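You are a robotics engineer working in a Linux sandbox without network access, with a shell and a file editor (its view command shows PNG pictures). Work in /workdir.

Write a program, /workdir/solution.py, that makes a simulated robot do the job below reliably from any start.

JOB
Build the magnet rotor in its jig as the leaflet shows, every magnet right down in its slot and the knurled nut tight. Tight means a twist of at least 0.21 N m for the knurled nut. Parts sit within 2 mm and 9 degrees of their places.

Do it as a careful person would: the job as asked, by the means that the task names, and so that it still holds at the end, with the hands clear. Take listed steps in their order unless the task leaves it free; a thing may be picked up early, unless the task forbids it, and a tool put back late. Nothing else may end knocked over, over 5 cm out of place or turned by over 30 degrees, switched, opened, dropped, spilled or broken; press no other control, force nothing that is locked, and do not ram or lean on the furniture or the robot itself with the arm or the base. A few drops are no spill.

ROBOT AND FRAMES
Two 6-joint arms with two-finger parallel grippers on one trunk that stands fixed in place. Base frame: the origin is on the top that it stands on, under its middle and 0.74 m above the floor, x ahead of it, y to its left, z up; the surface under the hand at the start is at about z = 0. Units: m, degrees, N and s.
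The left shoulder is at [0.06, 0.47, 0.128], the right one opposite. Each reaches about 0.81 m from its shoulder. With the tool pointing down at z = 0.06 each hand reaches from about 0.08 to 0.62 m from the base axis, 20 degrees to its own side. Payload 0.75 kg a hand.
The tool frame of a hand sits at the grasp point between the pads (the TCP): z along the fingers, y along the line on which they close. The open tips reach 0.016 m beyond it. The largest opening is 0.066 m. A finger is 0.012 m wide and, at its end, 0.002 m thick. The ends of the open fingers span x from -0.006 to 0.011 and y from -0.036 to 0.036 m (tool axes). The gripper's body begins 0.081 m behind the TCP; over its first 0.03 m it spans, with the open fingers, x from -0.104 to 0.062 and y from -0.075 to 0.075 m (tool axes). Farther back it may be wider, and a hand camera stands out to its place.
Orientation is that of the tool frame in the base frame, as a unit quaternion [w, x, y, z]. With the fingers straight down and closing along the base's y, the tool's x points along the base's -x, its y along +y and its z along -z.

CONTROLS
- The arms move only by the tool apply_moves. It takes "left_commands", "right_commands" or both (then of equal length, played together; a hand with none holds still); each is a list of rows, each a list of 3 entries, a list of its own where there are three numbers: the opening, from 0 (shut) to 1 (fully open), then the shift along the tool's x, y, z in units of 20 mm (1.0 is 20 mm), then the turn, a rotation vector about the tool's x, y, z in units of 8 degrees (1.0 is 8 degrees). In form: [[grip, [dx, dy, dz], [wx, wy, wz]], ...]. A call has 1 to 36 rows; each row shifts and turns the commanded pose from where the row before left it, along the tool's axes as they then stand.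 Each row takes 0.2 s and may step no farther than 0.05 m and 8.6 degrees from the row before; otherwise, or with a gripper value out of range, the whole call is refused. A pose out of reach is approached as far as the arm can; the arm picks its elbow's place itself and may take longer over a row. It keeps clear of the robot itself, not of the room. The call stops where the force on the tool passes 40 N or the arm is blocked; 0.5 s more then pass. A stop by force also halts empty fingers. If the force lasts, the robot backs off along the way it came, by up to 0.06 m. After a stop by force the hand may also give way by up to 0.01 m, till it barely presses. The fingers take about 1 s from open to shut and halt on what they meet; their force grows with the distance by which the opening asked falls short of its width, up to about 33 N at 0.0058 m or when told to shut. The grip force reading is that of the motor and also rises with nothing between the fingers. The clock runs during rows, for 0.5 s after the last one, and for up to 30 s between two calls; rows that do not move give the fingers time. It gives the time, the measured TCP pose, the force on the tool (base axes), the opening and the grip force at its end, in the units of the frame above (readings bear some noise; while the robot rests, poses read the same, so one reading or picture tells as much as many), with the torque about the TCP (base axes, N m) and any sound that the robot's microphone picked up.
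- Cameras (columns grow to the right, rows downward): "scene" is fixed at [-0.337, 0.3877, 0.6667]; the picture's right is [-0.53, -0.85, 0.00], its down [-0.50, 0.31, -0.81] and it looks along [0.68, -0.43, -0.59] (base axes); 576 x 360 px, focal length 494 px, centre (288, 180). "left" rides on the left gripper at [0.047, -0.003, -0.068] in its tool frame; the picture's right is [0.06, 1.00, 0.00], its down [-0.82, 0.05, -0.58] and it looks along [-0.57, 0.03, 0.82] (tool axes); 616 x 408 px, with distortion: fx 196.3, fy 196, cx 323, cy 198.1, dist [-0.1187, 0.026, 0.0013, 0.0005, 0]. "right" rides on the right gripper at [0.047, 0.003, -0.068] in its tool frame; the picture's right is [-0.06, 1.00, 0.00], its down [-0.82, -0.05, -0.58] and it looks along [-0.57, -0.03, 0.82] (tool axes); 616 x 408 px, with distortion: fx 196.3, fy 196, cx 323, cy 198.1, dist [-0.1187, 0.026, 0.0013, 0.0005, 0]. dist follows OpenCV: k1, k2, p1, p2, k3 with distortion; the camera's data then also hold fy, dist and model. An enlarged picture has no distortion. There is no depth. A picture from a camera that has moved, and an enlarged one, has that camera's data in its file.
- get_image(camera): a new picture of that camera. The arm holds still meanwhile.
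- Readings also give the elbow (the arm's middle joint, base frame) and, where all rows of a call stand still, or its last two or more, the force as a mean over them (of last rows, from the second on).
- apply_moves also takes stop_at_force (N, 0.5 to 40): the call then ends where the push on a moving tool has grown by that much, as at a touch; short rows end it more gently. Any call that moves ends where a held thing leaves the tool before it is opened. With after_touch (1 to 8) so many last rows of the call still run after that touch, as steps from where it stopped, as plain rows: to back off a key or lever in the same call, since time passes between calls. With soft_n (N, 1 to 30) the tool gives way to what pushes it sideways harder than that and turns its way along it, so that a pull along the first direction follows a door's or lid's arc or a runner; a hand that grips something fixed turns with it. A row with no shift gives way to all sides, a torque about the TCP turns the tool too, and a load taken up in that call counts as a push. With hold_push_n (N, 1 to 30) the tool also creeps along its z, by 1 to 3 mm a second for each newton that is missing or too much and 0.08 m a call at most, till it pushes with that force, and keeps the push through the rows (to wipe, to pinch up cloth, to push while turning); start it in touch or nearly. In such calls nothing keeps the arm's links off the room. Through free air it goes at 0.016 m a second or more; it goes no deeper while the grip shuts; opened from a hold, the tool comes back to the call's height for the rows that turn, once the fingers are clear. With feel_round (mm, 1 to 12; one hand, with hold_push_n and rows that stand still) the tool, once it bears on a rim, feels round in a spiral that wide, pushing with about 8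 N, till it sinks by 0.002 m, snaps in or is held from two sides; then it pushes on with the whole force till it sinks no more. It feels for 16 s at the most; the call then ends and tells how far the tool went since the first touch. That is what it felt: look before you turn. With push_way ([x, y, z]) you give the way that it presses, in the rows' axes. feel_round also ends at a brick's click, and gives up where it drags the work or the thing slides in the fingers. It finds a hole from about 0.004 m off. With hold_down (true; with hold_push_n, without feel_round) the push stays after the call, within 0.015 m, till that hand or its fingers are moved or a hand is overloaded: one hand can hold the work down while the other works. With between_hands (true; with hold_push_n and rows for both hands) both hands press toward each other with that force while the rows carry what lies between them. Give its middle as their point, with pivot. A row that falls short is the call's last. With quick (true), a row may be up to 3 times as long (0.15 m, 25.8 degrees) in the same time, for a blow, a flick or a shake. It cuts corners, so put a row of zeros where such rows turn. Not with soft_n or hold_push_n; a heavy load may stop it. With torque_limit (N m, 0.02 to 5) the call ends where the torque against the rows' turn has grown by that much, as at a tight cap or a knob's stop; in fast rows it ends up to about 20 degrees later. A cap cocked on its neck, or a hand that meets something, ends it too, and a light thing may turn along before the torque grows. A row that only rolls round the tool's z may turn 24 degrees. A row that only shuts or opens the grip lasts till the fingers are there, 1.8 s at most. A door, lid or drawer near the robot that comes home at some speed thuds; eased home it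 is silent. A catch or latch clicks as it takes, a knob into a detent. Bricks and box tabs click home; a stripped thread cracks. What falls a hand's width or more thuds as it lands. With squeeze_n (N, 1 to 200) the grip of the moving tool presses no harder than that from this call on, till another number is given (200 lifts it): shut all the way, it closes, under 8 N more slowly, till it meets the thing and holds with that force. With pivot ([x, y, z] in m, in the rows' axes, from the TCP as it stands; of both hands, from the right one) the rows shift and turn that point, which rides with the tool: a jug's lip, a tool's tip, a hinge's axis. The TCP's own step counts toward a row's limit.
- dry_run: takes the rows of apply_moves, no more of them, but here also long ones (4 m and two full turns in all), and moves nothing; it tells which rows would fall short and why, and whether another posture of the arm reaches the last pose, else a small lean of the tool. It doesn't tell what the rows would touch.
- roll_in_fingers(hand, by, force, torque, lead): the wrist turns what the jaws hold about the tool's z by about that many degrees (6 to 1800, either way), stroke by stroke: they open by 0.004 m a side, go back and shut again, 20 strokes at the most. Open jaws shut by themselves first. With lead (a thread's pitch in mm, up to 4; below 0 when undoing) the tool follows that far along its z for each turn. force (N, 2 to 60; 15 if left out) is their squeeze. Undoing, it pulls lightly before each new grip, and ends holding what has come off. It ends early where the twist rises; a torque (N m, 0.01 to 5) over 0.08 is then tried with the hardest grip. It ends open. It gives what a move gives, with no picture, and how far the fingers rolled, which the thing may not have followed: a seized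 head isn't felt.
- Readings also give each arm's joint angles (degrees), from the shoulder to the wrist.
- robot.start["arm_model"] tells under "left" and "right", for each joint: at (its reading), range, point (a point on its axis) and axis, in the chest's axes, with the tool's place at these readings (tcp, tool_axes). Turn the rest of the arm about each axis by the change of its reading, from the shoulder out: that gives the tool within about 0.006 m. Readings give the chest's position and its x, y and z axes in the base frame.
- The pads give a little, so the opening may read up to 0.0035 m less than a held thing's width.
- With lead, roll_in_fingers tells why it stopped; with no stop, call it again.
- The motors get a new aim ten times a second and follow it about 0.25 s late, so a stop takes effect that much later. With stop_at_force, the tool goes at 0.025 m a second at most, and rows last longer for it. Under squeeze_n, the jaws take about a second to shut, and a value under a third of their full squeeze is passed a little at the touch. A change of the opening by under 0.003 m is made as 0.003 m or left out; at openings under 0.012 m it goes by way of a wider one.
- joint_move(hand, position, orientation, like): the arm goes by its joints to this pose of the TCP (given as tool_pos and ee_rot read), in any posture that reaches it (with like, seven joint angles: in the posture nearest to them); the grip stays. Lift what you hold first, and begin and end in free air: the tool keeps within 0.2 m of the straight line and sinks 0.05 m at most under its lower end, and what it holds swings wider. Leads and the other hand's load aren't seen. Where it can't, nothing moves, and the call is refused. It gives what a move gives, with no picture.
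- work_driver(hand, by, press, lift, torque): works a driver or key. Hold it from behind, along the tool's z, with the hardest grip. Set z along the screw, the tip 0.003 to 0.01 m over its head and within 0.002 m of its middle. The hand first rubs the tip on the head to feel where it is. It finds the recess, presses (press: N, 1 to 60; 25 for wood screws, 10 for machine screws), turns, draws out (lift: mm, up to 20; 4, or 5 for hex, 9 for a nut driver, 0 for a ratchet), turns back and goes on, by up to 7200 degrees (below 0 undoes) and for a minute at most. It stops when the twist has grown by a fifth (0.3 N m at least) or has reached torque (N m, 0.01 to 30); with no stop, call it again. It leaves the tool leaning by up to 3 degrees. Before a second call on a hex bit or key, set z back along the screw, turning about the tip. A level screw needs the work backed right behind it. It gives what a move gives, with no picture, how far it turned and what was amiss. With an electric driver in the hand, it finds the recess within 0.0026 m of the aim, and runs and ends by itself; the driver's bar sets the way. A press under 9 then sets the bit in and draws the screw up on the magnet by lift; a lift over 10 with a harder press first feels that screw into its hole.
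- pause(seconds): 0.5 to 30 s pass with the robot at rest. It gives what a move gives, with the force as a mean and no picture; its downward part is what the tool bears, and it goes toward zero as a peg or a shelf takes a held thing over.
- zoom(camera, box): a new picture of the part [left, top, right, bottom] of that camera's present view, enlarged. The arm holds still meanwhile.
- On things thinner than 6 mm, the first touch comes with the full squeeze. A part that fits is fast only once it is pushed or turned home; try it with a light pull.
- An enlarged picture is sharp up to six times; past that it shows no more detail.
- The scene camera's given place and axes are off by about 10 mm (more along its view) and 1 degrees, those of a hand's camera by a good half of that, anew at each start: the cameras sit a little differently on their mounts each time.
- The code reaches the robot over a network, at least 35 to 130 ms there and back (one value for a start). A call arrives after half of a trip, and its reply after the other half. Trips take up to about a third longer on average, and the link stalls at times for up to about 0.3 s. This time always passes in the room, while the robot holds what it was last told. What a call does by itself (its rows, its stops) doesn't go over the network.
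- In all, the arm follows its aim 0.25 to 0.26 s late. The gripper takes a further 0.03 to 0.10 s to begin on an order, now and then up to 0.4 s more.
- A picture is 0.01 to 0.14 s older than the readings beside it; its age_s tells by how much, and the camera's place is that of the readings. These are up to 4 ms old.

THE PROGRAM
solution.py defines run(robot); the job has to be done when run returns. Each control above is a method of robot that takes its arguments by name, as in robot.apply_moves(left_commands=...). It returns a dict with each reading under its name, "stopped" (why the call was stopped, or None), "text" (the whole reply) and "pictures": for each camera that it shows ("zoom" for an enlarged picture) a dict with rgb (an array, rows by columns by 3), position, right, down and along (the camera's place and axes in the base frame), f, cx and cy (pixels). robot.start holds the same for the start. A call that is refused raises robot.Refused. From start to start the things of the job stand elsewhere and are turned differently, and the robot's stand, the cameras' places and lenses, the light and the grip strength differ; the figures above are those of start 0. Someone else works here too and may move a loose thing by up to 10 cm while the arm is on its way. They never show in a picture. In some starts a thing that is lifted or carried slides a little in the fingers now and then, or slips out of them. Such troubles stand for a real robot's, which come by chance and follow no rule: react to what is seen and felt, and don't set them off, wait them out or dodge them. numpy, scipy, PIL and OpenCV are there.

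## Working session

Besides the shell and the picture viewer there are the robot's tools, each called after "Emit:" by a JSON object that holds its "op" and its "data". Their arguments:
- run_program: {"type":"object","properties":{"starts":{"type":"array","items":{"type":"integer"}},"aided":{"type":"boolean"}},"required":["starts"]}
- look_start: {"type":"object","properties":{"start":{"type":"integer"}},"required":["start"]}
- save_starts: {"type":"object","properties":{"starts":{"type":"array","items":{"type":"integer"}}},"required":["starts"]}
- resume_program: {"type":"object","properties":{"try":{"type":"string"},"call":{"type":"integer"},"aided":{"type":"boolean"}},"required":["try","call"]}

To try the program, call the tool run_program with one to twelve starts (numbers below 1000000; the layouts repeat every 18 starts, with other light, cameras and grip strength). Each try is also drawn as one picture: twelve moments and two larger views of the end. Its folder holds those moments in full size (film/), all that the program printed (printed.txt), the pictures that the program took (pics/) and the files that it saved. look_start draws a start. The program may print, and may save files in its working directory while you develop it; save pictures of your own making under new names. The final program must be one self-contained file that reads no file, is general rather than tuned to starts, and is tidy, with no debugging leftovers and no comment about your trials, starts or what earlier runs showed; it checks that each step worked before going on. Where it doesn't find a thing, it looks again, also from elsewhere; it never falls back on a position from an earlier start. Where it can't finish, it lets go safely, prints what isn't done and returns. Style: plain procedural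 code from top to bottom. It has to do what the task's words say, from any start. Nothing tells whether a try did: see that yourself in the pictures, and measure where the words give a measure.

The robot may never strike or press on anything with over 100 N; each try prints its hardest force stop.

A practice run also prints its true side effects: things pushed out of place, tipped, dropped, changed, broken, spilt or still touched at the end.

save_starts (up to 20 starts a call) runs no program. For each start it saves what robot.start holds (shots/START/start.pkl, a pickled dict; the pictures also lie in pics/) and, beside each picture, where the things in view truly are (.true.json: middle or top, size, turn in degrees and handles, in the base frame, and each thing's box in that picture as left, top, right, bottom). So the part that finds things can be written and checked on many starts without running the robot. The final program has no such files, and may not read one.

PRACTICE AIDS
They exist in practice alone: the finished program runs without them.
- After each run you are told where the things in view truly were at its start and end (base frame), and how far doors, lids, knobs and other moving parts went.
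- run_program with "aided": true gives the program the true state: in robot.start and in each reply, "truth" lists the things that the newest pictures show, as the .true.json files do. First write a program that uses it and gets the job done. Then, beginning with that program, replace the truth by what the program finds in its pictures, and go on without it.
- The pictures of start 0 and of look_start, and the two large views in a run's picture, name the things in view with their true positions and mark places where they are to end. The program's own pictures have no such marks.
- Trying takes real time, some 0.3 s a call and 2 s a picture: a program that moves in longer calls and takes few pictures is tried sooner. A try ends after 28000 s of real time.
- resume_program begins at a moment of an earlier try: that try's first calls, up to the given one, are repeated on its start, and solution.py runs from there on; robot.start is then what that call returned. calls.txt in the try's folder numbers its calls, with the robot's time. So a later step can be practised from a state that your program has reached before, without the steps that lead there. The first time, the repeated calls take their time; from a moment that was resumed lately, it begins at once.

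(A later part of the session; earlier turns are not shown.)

```bash
cd /workdir/dev; wc -l s/*.py; cat rs.sh; cat s/a_geom.py s/b_arm.py s/c_move.py
```

```text
   98 s/a_geom.py
  141 s/b_arm.py
   94 s/c_move.py
  173 s/d_shapes.py
  239 s/e_vision.py
  154 s/f_calib.py
  293 s/g_find.py
  239 s/h_handle.py
  356 s/i_steps.py
 1787 total
#!/bin/bash
# rs.sh RUN CK FIRST  -> build resuming from checkpoint ; rs.sh alone -> full
cd /workdir/dev; cp main.py e.py
[ -n "$1" ] && echo "RESUME=('/workdir/runs/$1/ck_$2.pkl',$3)" >> e.py
[ -n "$4" ] && cat $4 >> e.py
./mk.sh e.py; [ -n "$1" ] && grep -h "CHECKPOINT $2 " /workdir/runs/$1/{printed,out}.txt -s; python -m pyflakes /workdir/solution.py 2>/dev/null | head
"""Build the magnet rotor in its jig.

Lengths are in mm and angles in degrees, except for joint angles (radians).
Poses are 4 x 4 matrices. The hand cameras measure every part by fitting its
edges; the arms' readings are corrected by a calibration made on the jig.
"""
import cv2
import numpy as np
from numpy.linalg import inv, norm
from scipy.optimize import least_squares
from scipy.spatial import ConvexHull
from scipy.spatial.transform import Rotation

STATE = {}
ARMS = {}


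class Mishap(Exception):
    """Something went amiss that a new attempt may mend."""


class Unfinished(Exception):
    """The job can't go on."""


# ---------------------------------------------------------------- geometry

def pose(turn=None, place=(0, 0, 0)):
    T = np.eye(4)
    if turn is not None:
        T[:3, :3] = turn
    T[:3, 3] = place
    return T


def rot(vector):
    return cv2.Rodrigues(np.array(vector, float))[0]


def rotvec(R):
    return Rotation.from_matrix(R[:3, :3]).as_rotvec()


def rx(angle):
    return pose(rot([np.radians(angle), 0, 0]))


def ry(angle):
    return pose(rot([0, np.radians(angle), 0]))


def rz(angle):
    return pose(rot([0, 0, np.radians(angle)]))


def at(x=0, y=0, z=0):
    return pose(None, (x, y, z))


def twist(x):
    return pose(rot(x[:3]), x[3:6])


def apply(T, points):
    return np.asarray(points, float) @ T[:3, :3].T + T[:3, 3]


def unit(v):
    return np.asarray(v, float) / (norm(v) + 1e-12)


def angle_between(a, b):
    return float(np.degrees(np.arccos(np.clip(unit(a) @ unit(b), -1, 1))))


def turn_size(A, B):
    return np.degrees(norm(rotvec(inv(A) @ B)))


def nearest_turn(R):
    u, _, v = np.linalg.svd(np.array(R, float))
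    return u @ v


def turn_onto(a, b):
    """The smallest turn that takes direction a to direction b."""
    return pose(rot(unit(np.cross(a, b)) * np.radians(angle_between(a, b))))


def between(A, B, share):
    R = A[:3, :3] @ rot(rotvec(inv(A) @ B) * share)
    return pose(R, A[:3, 3] + share * (B[:3, 3] - A[:3, 3]))


def heading(T):
    return np.degrees(np.arctan2(T[1, 0], T[0, 0]))


# ---------------------------------------------------------------- the arms

JOINTS = [0, 1, 3, 4, 5, 6]
DOWN = ry(180)
TIP = np.array([3.5, 0, 15.5])
FRICTION = np.radians([0.1, 1.0, 0.3, 0.04, 0.15, 0.24]) * [[1], [-1]]


def quaternion_pose(place, quaternion):
    w, x, y, z = quaternion
    return pose(Rotation.from_quat([x, y, z, w]).as_matrix(), 1000 * np.array(place))


def picture_pose(picture):
    axes = np.array([picture["right"], picture["down"], picture["along"]]).T
    return pose(nearest_turn(axes), 1000 * np.array(picture["position"]))


def forward(arm, q):
    """The tool pose that the motors read at joint angles q, and its Jacobian."""
    T, axes, points = arm["chest"], [], []
    for point, axis, change in zip(arm["points"], arm["axes"], q - arm["zero"]):
        axes.append(T[:3, :3] @ axis)
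        points.append(apply(T, point))
        R = rot(axis * change)
        T = T @ pose(R, point - R @ point)
    T = T @ arm["tool"]
    return T, np.vstack([np.transpose(axes), np.cross(axes, T[:3, 3] - np.array(points)).T])


def pose_error(goal, T):
    return np.r_[rotvec(goal[:3, :3] @ T[:3, :3].T), goal[:3, 3] - T[:3, 3]]


def inverse(arm, goal, q):
    """Joint angles near q for a read pose, or None where it is out of reach."""
    weight = np.array([200, 200, 200, 1, 1, 1.0])
    for _ in range(25):
        T, J = forward(arm, q)
        error, J = pose_error(goal, T) * weight, J * weight[:, None]
        if norm(error) < 0.005:
            return q
        step = np.linalg.solve(J.T @ J + np.eye(6), J.T @ error)
        q = q + step / max(1, abs(step).max() / 0.5)
    return None


def note(reply):
    """Take over the readings of a reply."""
    STATE["reply"] = reply
    for hand, arm in ARMS.items():
        arm["read"] = quaternion_pose(reply[hand + "_tool_pos"], reply[hand + "_ee_rot"])
        q = np.radians(reply[hand + "_joint angles"])[JOINTS]
        T, J = forward(arm, q)
        weight = np.array([1000, 1000, 1000, 20, 20, 20.0])
        J = J * weight[:, None]
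        error = pose_error(arm["read"], T) * weight
        arm["q"] = q + np.linalg.solve(J.T @ J + 1000 ** 2 * np.eye(6), J.T @ error)
        arm["width"] = 1000 * reply[hand + "_gripper_width"]
    return reply


def set_up(robot):
    start = robot.start
    STATE.update(robot=robot, built=[], waiting=[], rests=[], surveys=0, bare=np.zeros(len(FLOOR), bool))
    for hand in ("left", "right"):
        model, picture = start["arm_model"][hand], start["pictures"][hand]
        read = quaternion_pose(start[hand + "_tool_pos"], start[hand + "_ee_rot"])
        ARMS[hand] = dict(
            hand=hand,
            chest=pose(nearest_turn(np.transpose(start["chest axes"])),
                       1000 * np.array(start["chest position"])),
            points=1000 * np.array(model["point"])[JOINTS],
            axes=[unit(model["axis"][j]) for j in JOINTS],
            zero=np.radians(model["at"])[JOINTS],
            limits=np.radians(model["range"])[JOINTS],
            tool=pose(nearest_turn(np.transpose(model["tool_axes"])), 1000 * np.array(model["tcp"])),
            lens={key: picture[key] for key in ("f", "fy", "cx", "cy", "dist")},
            size=picture["rgb"].shape[1::-1],
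            base=np.eye(4), offsets=np.zeros(6), lead=FRICTION.copy(),
            command=read, grip=1.0, load=0.0, halted=False, held=0)
    note(start)
    for hand, arm in ARMS.items():
        arm["read_mount"] = inv(forward(arm, arm["q"])[0]) @ picture_pose(start["pictures"][hand])
        arm["mount"] = at(*-TIP) @ arm["read_mount"]


def rows_through(arm, commands):
    """Rows that lead through read poses, rounded as the robot rounds them."""
    rows, T = [], arm["command"]
    for goal in commands:
        first, step = T, inv(T) @ goal
        count = int(max(1, np.ceil(norm(step[:3, 3]) / 40), np.ceil(turn_size(T, goal) / 8.2)))
        for i in range(count):
            step = inv(T) @ between(first, goal, (i + 1) / count)
            shift = np.round(step[:3, 3], 1)
            turn = np.round(np.degrees(rotvec(step)) / 0.04) * 0.04
            T = T @ pose(rot(np.radians(turn)), shift)
            rows.append(([float(arm["grip"]), (shift / 20).tolist(), (turn / 8).tolist()], T))
    return rows


def halt(*arms):
    """After a stop the robot's own aim is where the arms stand."""
    for arm in arms:
        arm["command"], arm["halted"] = forward(arm, arm["q"] + sag(arm, arm["q"]))[0], True
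    return False


def send(arm, commands, **options):
    """Play read poses; False if the robot stopped on the way."""
    rows = rows_through(arm, commands)
    for i in range(0, len(rows), 36):
        part = rows[i:i + 36]
        reply = note(STATE["robot"].apply_moves(
            **{arm["hand"] + "_commands": [row for row, _ in part]}, **options))
        arm["command"] = part[-1][1]
        if reply["stopped"]:
            halt(*ARMS.values())
        if arm["width"] < 0.6 * arm["held"] - 1:
            arm["held"] = arm["load"] = 0
            STATE["last seen"] = at(*tip_pose(arm)[:2, 3])
            raise Mishap("the part left the fingers")
        if reply["stopped"]:
            return False
    return True


def joint_move(arm, T):
    """Go to a read pose by the joints, which also sets the robot's own aim afresh; False if that is refused."""
    robot, (x, y, z, w) = STATE["robot"], Rotation.from_matrix(T[:3, :3]).as_quat()
    try:
        note(robot.joint_move(hand=arm["hand"], position=(T[:3, 3] / 1000).tolist(), orientation=[w, x, y, z],
                              like=list(STATE["reply"][arm["hand"] + "_joint angles"])))
    except robot.Refused as refusal:
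        print("REFUSED", refusal)
        return False
    arm["command"], arm["halted"] = T, False
    return True




def tip_pose(arm, q=None):
    """Where the fingertips truly are, by the calibration; z runs along the fingers."""
    return arm["base"] @ forward(arm, (arm["q"] if q is None else q) + arm["offsets"])[0] @ at(*TIP)


def joints_for(arm, T, near=None):
    """Joint readings that put the fingertips at the true pose T, or None."""
    goal = inv(arm["base"]) @ T @ at(*-TIP)
    shoulder, wrist = apply(arm["chest"], arm["points"][1]), apply(goal, [0, 0, -200])
    if norm(wrist - shoulder) > 604:
        return None
    if near is None:
        q = np.radians([0, 10, 80, 0, 85, 0])
        q[0] = arm["axes"][0][2] * np.arctan2(*(wrist - shoulder)[1::-1])
        rolled = [q + [0, 0, 0, 0, 0, roll] for roll in np.arange(-3, 3.1, 1.0)]
        q = inverse(arm, goal, min(rolled, key=lambda q: turn_size(forward(arm, q)[0], goal)))
    else:
        q = inverse(arm, goal, near + arm["offsets"])
    if q is None:
        return None
    q = q - arm["offsets"]
    if near is None:
        q[5] = (q[5] + np.pi) % (2 * np.pi) - np.pi
    low = np.maximum(arm["limits"][:, 0] + 0.06, np.radians([-170, -70, 26, -100, 12, -180]))
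    high = np.minimum(arm["limits"][:, 1] - 0.06, np.radians([170, 90, 155, 100, 130, 180]))
    return q if (low < q).all() and (q < high).all() else None


def sag(arm, q):
    """By how much the joints' aims must lead to bear the arm's weight."""
    lever = forward(arm, q)[1][5]
    return np.radians([0, 0.0026, 0.001, 0, 0, 0]) * lever * (1 + 0.9 * arm["load"])


def play(arm, path, still=1, learn=0.0, **options):
    """Follow joint readings, leading each joint against its weight and friction."""
    start, (up, down), commands = arm["q"], arm["lead"], []
    for q in path:
        way = np.clip((q - start) / 0.002, -1, 1)
        commands.append(forward(arm, q + sag(arm, q) + (up + down) / 2 + way * (up - down) / 2)[0])
    done = send(arm, commands + commands[-1:] * still, **options)
    if done and (norm(tip_pose(arm, q)[:3, 3] - tip_pose(arm)[:3, 3]) > 25 or abs(q - arm["q"]).max() > 0.15):
        return halt(arm)
    if learn and abs(q - arm["q"]).max() > 0.045:
        return False
    for joint in np.flatnonzero(done & (abs(q - start) > 0.004)):
        arm["lead"][int(way[joint] < 0), joint] += learn * np.clip(q[joint] - arm["q"][joint], -0.008, 0.008)
    arm["lead"] = np.clip(arm["lead"], FRICTION - 0.014, FRICTION + 0.014)
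    return done


def straight_path(arm, T, step):
    first, q, path = tip_pose(arm), arm["q"], []
    count = int(max(norm(T[:3, 3] - first[:3, 3]) / step, turn_size(first, T) / 7)) + 1
    for i in range(count):
        q = joints_for(arm, between(first, T, (i + 1) / count), q)
        if q is None:
            return None
        path.append(q)
    return path


def move(arm, T, step=20, still=1, **options):
    """Go straight to the true pose T; False if that is out of reach or blocked."""
    path = straight_path(arm, T, step)
    return path is not None and play(arm, path, still, **options)


def swing(arm, T, still=1):
    """Take the fingertips straight to T through free air, turning the hand as the joints allow."""
    last, first, here = joints_for(arm, T), arm["q"], tip_pose(arm)
    if last is None:
        return False
    count, path = int(max(norm(T[:3, 3] - here[:3, 3]) / 25, abs(last - first).max() / 0.11)) + 2, []
    for share in np.arange(1, count + 1) / count:
        share = (share + (1 - np.cos(np.pi * share)) / 2) / 2
        q = first + (last - first) * share
        on_line = joints_for(arm, pose(tip_pose(arm, q)[:3, :3], between(here, T, share)[:3, 3]), q)
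        path.append(q if on_line is None else on_line)
    return play(arm, path, still)


def approach(arm, T, distances, way=(0, 0, 1)):
    """Come up to T in stages through free air, learning at each by how much the joints fall short."""
    return all(move(arm, at(*np.multiply(way, distance)) @ T, step=4 + distance / 3, still=2, learn=0.5)
               for distance in distances)


def set_grip(arm, width, **options):
    arm["grip"] = float(np.clip(width / 66, 0, 1))
    return send(arm, [arm["command"]], **options)
```

```bash
cd /workdir/dev; cat s/h_handle.py
```

```text
# ---------------------------------------------------------------- planning grips

def opening_for(width, snug=False):
    return min(66, width + 10 if snug else max(34, width + 14))


def hemmed_in(shape, T):
    """Whether a part lies low, among other things, or on the core, beside the shaft."""
    return middle_of(shape, T)[2] < 13 or on_core(middle_of(shape, T))


def off_rotor(P, opening):
    """How far the hand keeps from what stands on the jig, on its way in to P and straight up from there."""
    hand = np.vstack([finger_points(opening, range(0, 96, 12), slant) for slant in (0.1, 0.46)]
                     + [corners_of((30, 60), (-20, 20), [-73]), corners_of(range(-108, 73, 20), range(-75, 76, 25), [-96])])
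    points = np.vstack([apply(T, hand) for T in (P, P @ at(z=-22), P @ at(z=-45), at(z=20) @ P, at(z=45) @ P)])
    out, height = norm((points - STATE["jig"][:3, 3])[:, :2], axis=1), points[:, 2]
    tiers = [(3, 90)] if on_core(P[:3, 3]) else [(29, 74), (14, 92)] if len(STATE["built"]) > 2 else [(21, 28)]
    return min(np.maximum(out - radius, height - top).min() for radius, top in tiers)


def strain(arm, P, opening, room):
    """How awkward it is to work with the fingertips at P, having come from above; inf where it can't be done."""
    points = apply(P, hand_points(opening))
    if points[24:, 2].min() < 5 or off_body(arm, P) < 30:
        return np.inf
    cost = (angle_between(P[:3, 2], [0, 0, -1]) / 30) ** 2 + max(0, 70 - off_body(arm, P)) / 5
    cost += max(0, forwardmost(P) - max(P[0, 3] + 20, STATE["jig"][0, 3] + 70)) / 5
    cost += 2 * (np.clip(1 - room(points) / 8, 0, 1) * np.clip(1 - points[:, 2] / 45, 0, 1))[:24].sum()
    cost += 12 * (np.clip(1 - room(points) / 15, 0, 1) * np.clip((45 - points[:, 2]) / 15, 0, 1))[24:].sum()
    if on_core(P[:3, 3]) or 30 < norm((P - STATE["jig"])[:2, 3]) < 190:
        cost += max(0, 10 - off_rotor(P, opening)) ** 2 / 2
    for T in (P, at(z=max(25, CARRY + 3 - P[2, 3])) @ P):
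        q = joints_for(arm, T)
        if q is None:
            return np.inf
        elbow = np.degrees(q[2])
        cost += max(0, abs(elbow - 97) - 47) / 10 + 2 * max(0, 39 - elbow)
        cost += 5 * max(0, abs(q[5]) - 2.6) + 3 * max(0, q[4] - 2)
    back = P @ at(z=-55)
    if P[2, 2] > -0.99 and any(joints_for(arm, at(z=lift) @ back, q) is None for lift in (0, max(0, CARRY - back[2, 3]))):
        return np.inf
    return cost


def on_rest(shape, T):
    return shape is PLATE and bottom_of(shape, T) > 11


def grips_on(shape, T):
    """The grips that a part offers where it lies: its pose, the fingertips' pose in its frame, the width, a cost."""
    found, floor = [], 3 if on_rest(shape, T) else bottom_of(shape, T)
    for T in [T] + [T @ at(z=shape["height"]) @ rx(180)] * (shape["two_ended"] and tilt_of(T) > 60):
        for yaw, width, cost in shape["grips"]:
            for tilt in range(-180, 180, 5):
                P = T @ at(z=shape["grip_height"]) @ rz(yaw) @ ry(tilt) @ DOWN @ at(z=3)
                lift = max(0, floor + 1 - apply(P, corners_of((-5, 5), (-width / 2, width / 2), [0]))[:, 2].min())
                if P[2, 2] < -0.5 and abs(P[2, 1]) < 0.5 and lift < 4.5:
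                    found.append((T, inv(T) @ at(z=lift) @ P, width, cost + 40 * P[2, 1] ** 2))
    return found


def plan(shape, T, hands, goals_for):
    """The easiest way to take a part and bring it to one of the goals that goals_for lists for a grip."""
    room, starts, ends, best = free_room(under(shape, T, 7)), [], {}, (np.inf,)
    snug = hemmed_in(shape, T)
    for rank, arm in enumerate(ARMS[hand] for hand in hands):
        for T, G, width, cost in grips_on(shape, T):
            goals = [(goal, extra) for goal, extra in goals_for(G) if (goal @ G)[2, 2] < -0.5]
            if goals:
                cost += 2 * rank + 10 * sum(turn_size(T @ G, P) < 25 for P in STATE["failed grips"])
                starts.append((cost + strain(arm, T @ G, opening_for(width, snug), room), arm, T, G, width, goals))
    for cost, arm, T, G, width, goals in sorted(starts, key=lambda start: start[0]):
        for goal, extra in goals:
            if cost + extra < best[0]:
                key = arm["hand"], *np.round(goal @ G, 2).flat
                if key not in ends:
                    ends[key] = strain(arm, goal @ G, width + 10, room)
                best = min(best, (cost + extra + ends[key], arm, T, G, width, goal), key=lambda option: option[0])
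    return best


def turning_place(hand):
    """A bare spot, turned so that the hand can lean far to both sides there."""
    room, spots = free_room(), corners_of(range(60, 400, 30), range(-80, 520, 30), [0])
    best = np.inf, None
    for spot in spots[np.argsort(-room(spots))[:(room(spots) > 35).sum()]]:
        for yaw in range(0, 360, 30):
            cost = max(0, 70 - room(spot[None])[0]) / 5
            for lean in (-50, 40, 0):
                if cost < best[0]:
                    cost += strain(ARMS[hand], at(*spot) @ rz(yaw) @ at(z=10) @ ry(lean) @ DOWN, 44, room)
            best = min(best, (cost, at(*spot) @ rz(yaw)), key=lambda option: option[0])
    if best[1] is None:
        raise Unfinished("there is no room to turn a part over")
    say("turning place", best[0], six(best[1]))
    return best[1]


def rests_at(shape, place, G, urge=1 / 3):
    """How a part in the grip G can be set down at a turning place, each degree from upright costing the urge."""
    spin = np.degrees(np.arctan2(-G[0, 1], G[1, 1]))
    rests = [(ry(tilt) @ rz(-spin) @ at(z=-shape["height"] / 2), abs(tilt) * urge)
             for tilt in ((0,) if shape is PLATE else (0, 90, -90, 180) if shape is NUT else (0, 90, -90))]
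    return [(place @ at(z=-bottom_of(shape, T)) @ T, cost) for T, cost in rests]


# ---------------------------------------------------------------- taking and setting down

def take(arm, shape, T, G, width, leeway):
    """Take a part from where it lies; gives its pose in the fingertips' frame."""
    STATE["last seen"] = T
    make_way(arm, T[:3, 3])
    rise(arm)
    set_grip(arm, opening_for(width))
    back, far = -(T @ G)[:3, 2], 75 if shape is SHAFT else 45
    if not travel(arm, at(*far * back) @ T @ G):
        STATE["failed grips"].append(T @ G)
        raise Mishap("the hand didn't get to the " + shape["name"])
    for reach, stages in ((12 if "width" in shape else 22, [far - 22]), (3, [15, 6])):
        seen, share = measure(look_at(arm, shape, T, reach + 3), shape, T, reach)
        if share < 0.4:
            raise Mishap("the " + shape["name"] + " isn't where it was")
        T = STATE["last seen"] = seen
        if len(stages) > 1 and hemmed_in(shape, T):
            set_grip(arm, opening_for(width, True))
        free = approach(arm, T @ G, stages, back)
        if not free:
            break
    trace("at6 %.1f" % norm((tip_pose(arm) - T @ G)[:3, 3] - 6 * back))
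    free = free and norm((tip_pose(arm) - T @ G)[:3, 3] - 6 * back) < 4.5 and approach(arm, T @ G, [0], back)
    if free and norm((tip_pose(arm) - T @ G)[:3, 3]) > 2.5:
        free = approach(arm, T @ G, [15, 6, 0], back)
    miss = (inv(T @ G) @ tip_pose(arm))[:3, 3]
    if not free or norm(miss) > 4:
        STATE["failed grips"].append(T @ G)
        move(arm, at(*far * back) @ T @ G, step=8)
        raise Mishap("the fingers didn't get round the " + shape["name"])
    set_grip(arm, 0)
    send(arm, [arm["command"]] * 2)
    say("shut", miss, "w %.1f" % arm["width"])
    if not max(width / 2, width - 4.6) < arm["width"] < width + leeway:
        STATE["failed grips"].append(T @ G)
        raise Mishap("the fingers missed the " + shape["name"])
    H = at(-miss[0], 0, -miss[2]) @ inv(G)
    arm["held"], arm["load"], arm["part"] = width, 0.5 * (shape is CORE), (shape, H)
    STATE["taken"].append(middle_of(shape, T))
    if bottom_of(shape, T) < 2:
        STATE["bare"] |= under(shape, T, 6)
    if on_rest(shape, T):
        STATE["rests"].append(middle_of(shape, T))
    move(arm, at(z=25) @ tip_pose(arm), step=5, still=0)
    return H


def in_hand(arm, shape, H, views):
    """Measure how a part sits in the fingers, where it may have shifted, slid down or swivelled."""
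    tip, found = tip_pose(arm), []
    ray = unit((middle_of(shape, H) - arm["mount"][:3, 3]) * [1, 0, 1])
    ways = np.array([ray, np.cross(ray, [0, 1, 0]), [0, 1, 0]])
    swivel_shows = len(views) > 1 or shape is not SHAFT
    spread = [*np.multiply(shape["play"], [1, 1 if swivel_shows else 0.02, 1]), 3, 0.5, 3]
    cases = [(2, 3, 3, 0, 0), (0, 3, 3, 0.4, 0.06), (10, 12, 8, 0, 0.08)][:2 + swivel_shows]
    for depth, swivel, across, slide, doubt in cases:
        poses = [at(z=-down) @ tip @ at(*by * ray) @ ry(angle) @ H
                 for down in np.arange(0, slide * shape["height"] + 1, 2) for by in range(-depth, depth + 1, 2)
                 for angle in (range(-swivel, swivel + 1, 3) if swivel_shows else [0])]
        shifts = corners_of([-0.7, 0, 0.7], np.arange(-across, across, 0.3), [-0.4, 0, 0.4]) @ ways @ tip[:3, :3].T
        T, score = search(views, shape, poses, shifts)
        T, share = fit(views, shape, T, spread, frame=tip, reaches=(7, 5, 3, 2, 2))
        found.append((score + 0.3 * share - doubt / len(views), T, share))
    trace("/".join("%.2f" % one[0] for one in found))
    _, T, share = max(found, key=lambda one: one[0])
    for view in views:
        DEBUG(view, shape, T, share, "_held")
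    say("in hand", shape["name"], "%.2f" % share, six(inv(tip) @ T @ inv(H)))
    if "width" in shape and len(views) > 1 and share < 0.55:
        raise Mishap("the " + shape["name"] + " sits askew in the fingers")
    arm["part"] = shape, inv(tip) @ T if share > 0.35 else H
    return arm["part"][1]


def let_go(arm, by, back=25):
    """Open by so much and draw the fingers away along their own direction."""
    width, arm["held"], arm["load"] = arm["held"] or arm["width"], 0, 0
    set_grip(arm, width + by)
    move(arm, tip_pose(arm) @ at(z=-back), step=5, still=0)


def lower(arm, T, heights):
    """Go down over T through these heights; False as soon as something holds the hand up."""
    for height in heights:
        move(arm, at(z=height) @ T, step=3)
        trace("%.0f:%.1f,%.1f,%.1f" % (height, *(tip_pose(arm) - at(z=height) @ T)[:3, 3]))
        if tip_pose(arm)[2, 3] - T[2, 3] - max(height, 0) > 4:
            return False
    return True


def set_down(arm, shape, H, goal):
    """Stand a held part on the table."""
    make_way(arm, goal[:3, 3])
    if not travel(arm, at(z=35) @ goal @ inv(H)):
        raise Mishap("the hand didn't get to the bare spot")
    H = in_hand(arm, shape, H, [look_at(arm, shape, tip_pose(arm) @ H, 9)])
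    approach(arm, goal @ inv(H), (18, 7))
    lower(arm, goal @ inv(H), (3, -0.7))
    STATE["last seen"] = goal
    let_go(arm, 14, 55 if shape is SHAFT else 30)


def goals_in_grip(shape, G, goals):
    """The goals on the jig with a cost for a grip that is seen end on or leans far; none if it doesn't serve."""
    if G[2, 2] > -0.6 or shape is SHAFT and abs(G[1, 1]) < 0.99:
        return []
    tilt = np.degrees(np.arctan2(G[2, 0], -G[2, 2]))
    return [(goal, max(0, tilt - shape["most_tilt"]) / 3 + max(0, abs(tilt) - 40) * 0.7) for goal in goals]


def fetch(shape, T, hands, goals):
    """Take a part so that it can go to one of the goals, setting it down and turning it first if need be."""
    for count in range(6):
        cost, *choice = plan(shape, T, hands, lambda G: goals_in_grip(shape, G, goals))
        direct = cost < 40 and (tilt_of(T) < 60 or "width" in shape)
        if not direct:
            place = turning_place(hands[0])
            cost, *choice = plan(shape, T, ARMS, lambda G: rests_at(shape, place, G, 1 / 3 if count else 1 / 9))
        if not choice:
            raise Unfinished("the " + shape["name"] + " lies out of reach")
        arm, T, G, width, goal = choice
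        say("plan", shape["name"], arm["hand"], direct, "cost %.1f w %.1f" % (cost, width), six(T @ G @ DOWN), six(goal @ G @ DOWN))
        H = take(arm, shape, T, G, width, 0.3 if direct and shape is SHAFT else 3.5 + (shape is SHAFT))
        if direct:
            return arm, H, goal
        set_down(arm, shape, H, goal)
        T = locate(shape, goal)
    raise Unfinished("the " + shape["name"] + " couldn't be turned upright")
```

```bash
cd /workdir/dev; cat s/i_steps.py; cat main.py
```

```text
# ---------------------------------------------------------------- stacking the parts on the jig

TRIALS = (0, 0, 1.5, -1.5, 0, 3, -3, 0)


def hover(arm, T, height):
    """Bring the fingertips so high over T, or to the carrying height where that is out of reach."""
    if joints_for(arm, at(z=height) @ T) is None:
        height = min(height, CARRY - T[2, 3])
    if arm["halted"] or norm((tip_pose(arm) - at(z=height) @ T)[:3, 3]) > 12:
        if not travel(arm, at(z=height) @ T):
            raise Mishap("the hand didn't get to the jig")


def watch_post(arm, P):
    """A pose from which a hand's camera sees the jig from the side, clear of the other hand on its way down to P."""
    point, side, posts = apply(STATE["jig"], [0, 0, 105]), 1 if arm["hand"] == "left" else -1, []
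    for distance, lean in ((300, 65), (320, 55), (360, 60)):
        for towards in side * np.arange(140, 59, -10):
            T = facing(arm, point, leaning(towards, lean) @ rz(towards) @ DOWN, distance)
            clear = min(min(gap(T, apply(over, hand_points(34))), gap(over, apply(T, hand_points(66))))
                        for over in (P, at(z=45) @ P, at(z=90) @ P))
            if clear > 12 and off_body(arm, T) > 50 and joints_for(arm, T) is not None:
                there = norm((tip_pose(arm) - T)[:3, 3]) < 10
                posts.append((min(clear, 25) + abs(towards) / 2 + 20 * there, T))
    if not posts:
        raise Mishap("the " + arm["hand"] + " hand can't get a view of the jig")
    return max(posts, key=lambda post: post[0])[1]


def hover_watched(arm, T, height):
    """Hover over T with the other hand looking on."""
    post = watch_post(other(arm), T)
    if norm((tip_pose(other(arm)) - post)[:3, 3]) > 10:
        say("post", six(post))
        make_way(arm, T[:3, 3])
        hover(arm, T, height)
        travel(other(arm), post)
    hover(arm, T, height)


def socket_in(view, socket):
    """The pose of the jig or of the core as one picture shows it."""
    view = dict(view, covers=view["covers"] + moved(STATE["jig"] @ at(z=8), SHAFT["solids"]))
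    T = snap(view, socket, [STATE[socket["name"]] @ rz(yaw) for yaw in range(-6, 7, 2)], 8)[0]
    T, share = fit([view], socket, T, [0.3, 0.3, 5, 2, 2, 2], reaches=(7, 5, 3, 2, 2))
    DEBUG(view, socket, T, share)
    trace("socket %.2f %.1f,%.1f,%.1f,%.1f" % (share, *six(inv(STATE[socket["name"]]) @ T)[2:]))
    if share < 0.35:
        raise Mishap("the " + socket["name"] + " isn't to be seen")
    return T


def sight(arm, shape, H, socket):
    """Measure a held part and what it goes into with both hand cameras; gives the grip and the pose of the latter."""
    own, top = look_at(arm, shape, tip_pose(arm) @ H, 9), apply(STATE[socket["name"]], [0, 0, 68])
    across = with_fingers(look(other(arm), top, 66), arm)
    T = socket_in(look_at(arm, socket, STATE[socket["name"]], 2), socket)
    across["camera"] = T @ inv(socket_in(across, socket)) @ across["camera"]
    return in_hand(arm, shape, H, [own, across]), T


def feel_round(arm):
    """Press the held part lightly on the rim that holds it up and let the robot feel round for the hole."""
    send(arm, [arm["command"]] * 10, hold_push_n=6, feel_round=3, push_way=(-tip_pose(arm)[2, :3]).tolist())
    halt(*ARMS.values())


def insert(arm, T, entry, end, enough, feels=3):
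    """One try at lowering the fingertips from the height entry over T to end; backs off unless they get low enough."""
    for tolerance in (0.5, 0.6, 0.7, 0.8):
        approach(arm, T, (entry + 14, entry + 8, entry + 3))
        trace("aim %.1f,%.1f" % tuple((tip_pose(arm) - T)[:2, 3]))
        if norm((tip_pose(arm) - T)[:2, 3]) < tolerance:
            break
    lower(arm, T, [entry - 1.5])
    STATE["landing"] = (tip_pose(arm) - T)[:2, 3].clip(-1.5, 1.5)
    lower(arm, T, np.r_[np.arange(entry - 5.5, end + 2, -5.5), end])
    heights = [np.inf, tip_pose(arm)[2, 3] - T[2, 3]]
    for _ in range(feels):
        if enough < heights[-1] < heights[-2] - 3 and norm((tip_pose(arm) - T)[:2, 3]) < 4:
            feel_round(arm)
            heights.append(tip_pose(arm)[2, 3] - T[2, 3])
            say("felt", (tip_pose(arm) - T)[:3, 3])
    if heights[-1] <= enough and norm((tip_pose(arm) - T)[:2, 3]) < 3:
        say("peck ok")
        return True
    say("peck BLOCKED")
    move(arm, at(z=entry + 25) @ T, step=4, still=2)
    return False


def stack_on(arm, shape, H, goal, entry):
    """Put the held shaft into the jig, or another held part over the shaft."""
    make_way(arm, goal[:3, 3])
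    aside = -0.5 * (goal @ inv(H))[:2, 2]
    for trial in TRIALS:
        if shape is SHAFT:
            hover_watched(arm, goal @ inv(H), entry + 20)
            H, jig = sight(arm, shape, H, JIG)
            done = insert(arm, at(*aside) @ jig @ inv(STATE["jig"]) @ goal @ at(trial / 4) @ inv(H), entry, -1.5, 12, 0)
            aside = (aside - STATE["landing"]) / 2
        else:
            hover(arm, goal @ inv(H), entry + 25)
            H = in_hand(arm, shape, H, [look_at(arm, shape, tip_pose(arm) @ H, 9)])
            done = insert(arm, goal @ rz(trial) @ inv(H), entry, -0.8, 2.8)
        if done:
            return let_go(arm, 16)
    raise Mishap("the " + shape["name"] + " didn't go on")


def on_jig(shape, seat):
    """A part's pose if it is on the jig, at whatever height it hangs there."""
    views = views_round(middle_of(shape, seat) + [0, 0, 10], shape["radius"] + 22)
    if not views:
        raise Unfinished("no hand can get a view of the jig")
    for view in views:
        view["covers"] += STATE["built"]
    poses = [seat @ rz(yaw) for yaw in range(0, max(shape["period"], 1), 6)]
    T, score = search(views, shape, poses, corners_of((-1, 0, 1), (-1, 0, 1), np.arange(-1, 58, 0.5)), slack=1)
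    trace("z %.1f" % (T - seat)[2, 3])
    T, share = fit(views, shape, T, [3, 3, 5, 2, 2, 1], reaches=(5, 3, 2, 2))
    for view in views:
        DEBUG(view, shape, T, share, "_onjig")
    say("on jig", shape["name"], "score %.2f share %.2f" % (score, share), six(inv(seat) @ T))
    return T if score > shape["seated"] else None


def clear_hands():
    """Set down whatever is held and lift both hands clear."""
    for arm in ARMS.values():
        if arm["held"]:
            shape, H = arm["part"]
            try:
                set_down(arm, shape, H, rests_at(shape, turning_place(arm["hand"]), inv(H))[0][0])
            except Mishap as mishap:
                print("While setting down:", mishap)
        if not arm["held"]:
            set_grip(arm, arm["width"] + 12)
        arm["halted"], arm["lead"] = True, FRICTION.copy()
        rise(arm)


def stack(shape, height, entry):
    """Fetch a part and seat it at this height on the jig."""
    seat = STATE["jig"] @ at(z=height)
    goals = [seat @ rz(yaw) for yaw in range(0, 360, shape["period"] or 15)]
    T = locate(shape)
    for _ in range(6):
        try:
            arm, H, goal = fetch(shape, T, ["left", "right"], goals)
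            stack_on(arm, shape, H, goal, entry)
        except Mishap as mishap:
            print("Trying again:", mishap)
            clear_hands()
        T = on_jig(shape, seat)
        if T is not None and T[2, 3] - height < 1.5 + 2 * (shape is not PLATE):
            return STATE["built"].extend(moved(seat, shape["solids"]))
        if T is None:
            T = locate(shape, STATE["last seen"])
    raise Unfinished("the " + shape["name"] + " isn't in its place")


# ---------------------------------------------------------------- the magnets

def shades(view, points):
    """How light the points in sight are, in blue, which reflections of brass lack."""
    x, y = np.int32(np.round(pixels_of(view, points[in_sight(view, points)]))).T
    return np.float32(view["rgb"][y, x, 2])


def slot_state(shape, slot, views=None):
    """Whether a slot is filled, and whether something dark stands out over the core's face round it."""
    inside, beside = [], []
    for view in views or [look_at(arm, CORE, STATE["core"] @ at(z=15), 8) for arm in ARMS.values()]:
        view["covers"] += moved(STATE["jig"] @ at(z=8), SHAFT["solids"])
        core = socket_in(view, CORE)
        face = np.median(shades(view, apply(core, ring(27, 30)[:, :3])))
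        inside.extend(shades(view, apply(core @ slot, corners_of((-4, -2, 0, 2, 4), (-0.7, 0.7), [30]))) / face)
        around = shades(view, apply(core @ slot, rectangle(0, 0, shape["width"] + 3, 8, 30, 8)[:, :3])) / face
        beside.append((around < 0.6).sum())
    say("slot %.2f" % np.median(inside), *beside)
    return np.median(inside) > 0.28, min(beside) > 1 or max(beside) > 5


def put_magnet(arm, shape, H, slot):
    """Put the held magnet into a slot, given in the core's frame; True if it is then seen right down in it."""
    for trial in TRIALS:
        hover_watched(arm, STATE["core"] @ slot @ inv(H), 85)
        over, (H, core) = tip_pose(arm), sight(arm, shape, H, CORE)
        T, beside_shaft = core @ slot @ rz(trial) @ inv(H), shape is WIDE and arm["held"] < 6
        end = (82 if beside_shaft else 75) - T[2, 3]
        if insert(arm, T, 30, end, end + 2.8, 0 if beside_shaft else 3):
            break
    else:
        raise Mishap("the " + shape["name"] + " didn't go into its slot")
    let_go(arm, 4, 15)
    STATE["last seen"] = STATE["jig"]
    travel(arm, over)
    filled, proud = slot_state(shape, slot)
    if proud:
        set_grip(arm, 0)
        top = pose(T[:3, :3], apply(core @ slot, [0, 0, 31.5]))
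        approach(arm, top, (40, 30))
        lower(arm, top, np.arange(24, -2, -5))
        travel(arm, over)
        filled, proud = slot_state(shape, slot)
    return filled and not proud


def fill_slot(shape, slot, in_tray):
    """Fetch a magnet from its place in the tray, or from wherever it has got to, and put it into a slot."""
    T, goals = in_tray, [STATE["core"] @ slot @ rz(yaw) for yaw in (0, 180)]
    for _ in range(6):
        try:
            arm, H, goal = fetch(shape, T, ["right", "left"], goals)
            if put_magnet(arm, shape, H, inv(STATE["core"]) @ goal):
                return
        except Mishap as mishap:
            print("Trying again:", mishap)
            clear_hands()
        if slot_state(shape, slot, views_round(middle_of(CORE, STATE["core"] @ at(z=15)), 42, slope=30)) == (True, False):
            return
        shares = [measure(view, shape, in_tray, 5)[1] for view in views_round(middle_of(shape, in_tray), 30)]
        T = in_tray if min(shares, default=0) > 0.5 else locate(shape, STATE["last seen"])
    raise Unfinished("a " + shape["name"] + " isn't in its slot")


def fill_slots(shape, radius):
    """Put four magnets into the slots at this radius."""
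    if not STATE["waiting"]:
        tray, STATE["core"] = locate(TRAY), STATE["jig"] @ at(z=39.5)
        STATE["waiting"] = [tray @ T for _, T in TRAY_SLOTS]
    for yaw in (0, 90, 180, 270):
        fill_slot(shape, rz(yaw) @ at(radius) @ rz(90), STATE["waiting"].pop(0))
        checkpoint("m%d_%d" % (radius, yaw))


# ---------------------------------------------------------------- the nut

def grip_nut(arm, height, roll):
    """Grip the nut on the shaft from straight above, with the wrist at this roll."""
    tips = [STATE["jig"] @ at(z=height + 5.5) @ rz(yaw) @ DOWN @ at(1) for yaw in range(0, 360, 5)]
    options = [(T, joints_for(arm, T)) for T in tips]
    T = min((option for option in options if option[1] is not None), key=lambda option: abs(option[1][5] - roll))[0]
    for attempt in range(4):
        if attempt or norm((tip_pose(arm) - T)[:3, 3]) > 15:
            travel(arm, at(z=25) @ T)
            approach(arm, T, (12, 5))
        else:
            swing(arm, at(z=2) @ T)
        approach(arm, T, [0])
        miss = (tip_pose(arm) - T)[:3, 3]
        if norm(miss) < 4 + attempt:
            set_grip(arm, 0)
            say("nut grip", miss, (tip_pose(arm) - T)[:3, 3], "q5 %.0f w %.1f" % (np.degrees(arm["q"][5]), arm["width"]))
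            if 26 < arm["width"] < 32:
                return
            set_grip(arm, 42)
        say("nut grip MISSED", miss)
    raise Unfinished("the fingers didn't get round the nut")


def turn_nut(arm, by, step, **options):
    """Turn the gripped nut clockwise about its axis, following the thread; False if it stopped early."""
    axis, count = arm["command"] @ at(2.5), int(np.ceil(by / step))
    angles = by * np.arange(1, count + 1) / count
    return send(arm, [at(z=-angle / 240) @ axis @ rz(angle) @ at(-2.5) for angle in angles], **options)


def bear_on_nut(arm):
    """Turn slowly on against the nut's resistance, in which the fingers slip; gives the twist that they bear."""
    twists = []
    while len(twists) < 6 and (not twists or arm["width"] > 27.7):
        turn_nut(arm, 12, 1.5)
        twists.append(STATE["reply"]["left_moment"][2])
    say("twists", twists, arm["width"])
    return np.median(twists)


def screw_nut():
    """Run the nut down in long strokes, then draw it tight in slow ones."""
    arm, height, twists = ARMS["left"], 83, []
    del STATE["built"][-len(NUT["solids"]):]
    park(other(arm))
    set_grip(arm, 42)
    for _ in range(22):
        grip_nut(arm, height, 2.6)
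        first = arm["q"][5]
        free = not twists and turn_nut(arm, 230, 8, torque_limit=0.13) and STATE["reply"]["left_moment"][2] < 0.13
        height = max(73.5, height - np.degrees(first - arm["q"][5]) / 240)
        say("turned %.0f height %.1f" % (np.degrees(first - arm["q"][5]), height), free, STATE["reply"]["left_moment"])
        if not free:
            twists.append(bear_on_nut(arm))
            twists = twists if twists[-1] > 0.125 else []
        set_grip(arm, 42)
        if len(twists) == 5 or sum(twist > 0.27 for twist in twists) == 2:
            break
    rise(arm)
    T = on_jig(NUT, STATE["jig"] @ at(z=73.5))
    if len(twists) < 2 or T is None or abs(T[2, 3] - 73.5) > 2.5:
        raise Unfinished("the nut isn't down and tight")


# ---------------------------------------------------------------- the job

def prepare():
    """Find the jig, calibrate both arms on it and survey the table."""
    for hand in ("right", "left"):
        joint_move(ARMS[hand], PARK[hand])
    STATE["jig"] = find_jig(ARMS["left"])
    if STATE["jig"] is None:
        raise Unfinished("the jig wasn't found")
    for arm in ARMS.values():
        if not any(calibrate(arm, STATE["jig"]) for _ in range(3)):
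            raise Unfinished("the " + arm["hand"] + " arm couldn't be calibrated")
        park(arm)
    STATE["jig"] = anchor(STATE["jig"])
    STATE["built"] += moved(STATE["jig"], JIG["solids"] + [solid(corners_of((-57, 57), (-42, 42), (-9, 8)))])
    survey()


STEPS = [("finding the jig", prepare, ()),
         ("the shaft", stack, (SHAFT, 8, 20)),
         ("the lower plate", stack, (PLATE, 35.5, 56.5)),
         ("the core", stack, (CORE, 39.5, 52.5)),
         ("the wide magnets", fill_slots, (WIDE, 14)),
         ("the narrow magnets", fill_slots, (NARROW, 22.5)),
         ("the upper plate", stack, (PLATE, CORE_FACE, 22.5)),
         ("the nut", stack, (NUT, 83, 9)),
         ("tightening the nut", screw_nut, ())]


def withdraw():
    """Leave nothing in the hands and take them well clear of the work."""
    try:
        clear_hands()
        for arm in ARMS.values():
            park(arm)
    except (Mishap, Unfinished, STATE["robot"].Refused) as trouble:
        print("The hands may not be clear:", trouble)


def run(robot):
    set_up(robot)
    for count, (_, step, arguments) in enumerate(STEPS):
        STATE["failed grips"] = []
        try:
            step(*arguments)
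        except (Mishap, Unfinished, robot.Refused) as trouble:
            withdraw()
            return print(f"Stopped: {trouble}. Not done: {', '.join(name for name, _, _ in STEPS[count:])}.")
    withdraw()
    print("The rotor is built and the nut is tight.")
import traceback
RESUME=None
def run(robot):
    t0=time.process_time()
    if RESUME: resume(robot,RESUME[0]);first=RESUME[1]
    else: set_up(Proxy(robot));first=0
    try:
        for i,(name,step,arguments) in list(enumerate(STEPS))[first:]:
            say('=====',name,'cpu %.0f'%(time.process_time()-t0));STATE["failed grips"]=[]
            step(*arguments);checkpoint('s%d'%i)
        withdraw()
        say('ALL DONE')
    except SystemExit:pass
    except Exception:
        print(traceback.format_exc());withdraw()
    pickle.dump(LOG,open('log.pkl','wb'))
    builtins.print(*open('out.txt').read().strip().split('\n')[-2:],sep='\n')
```

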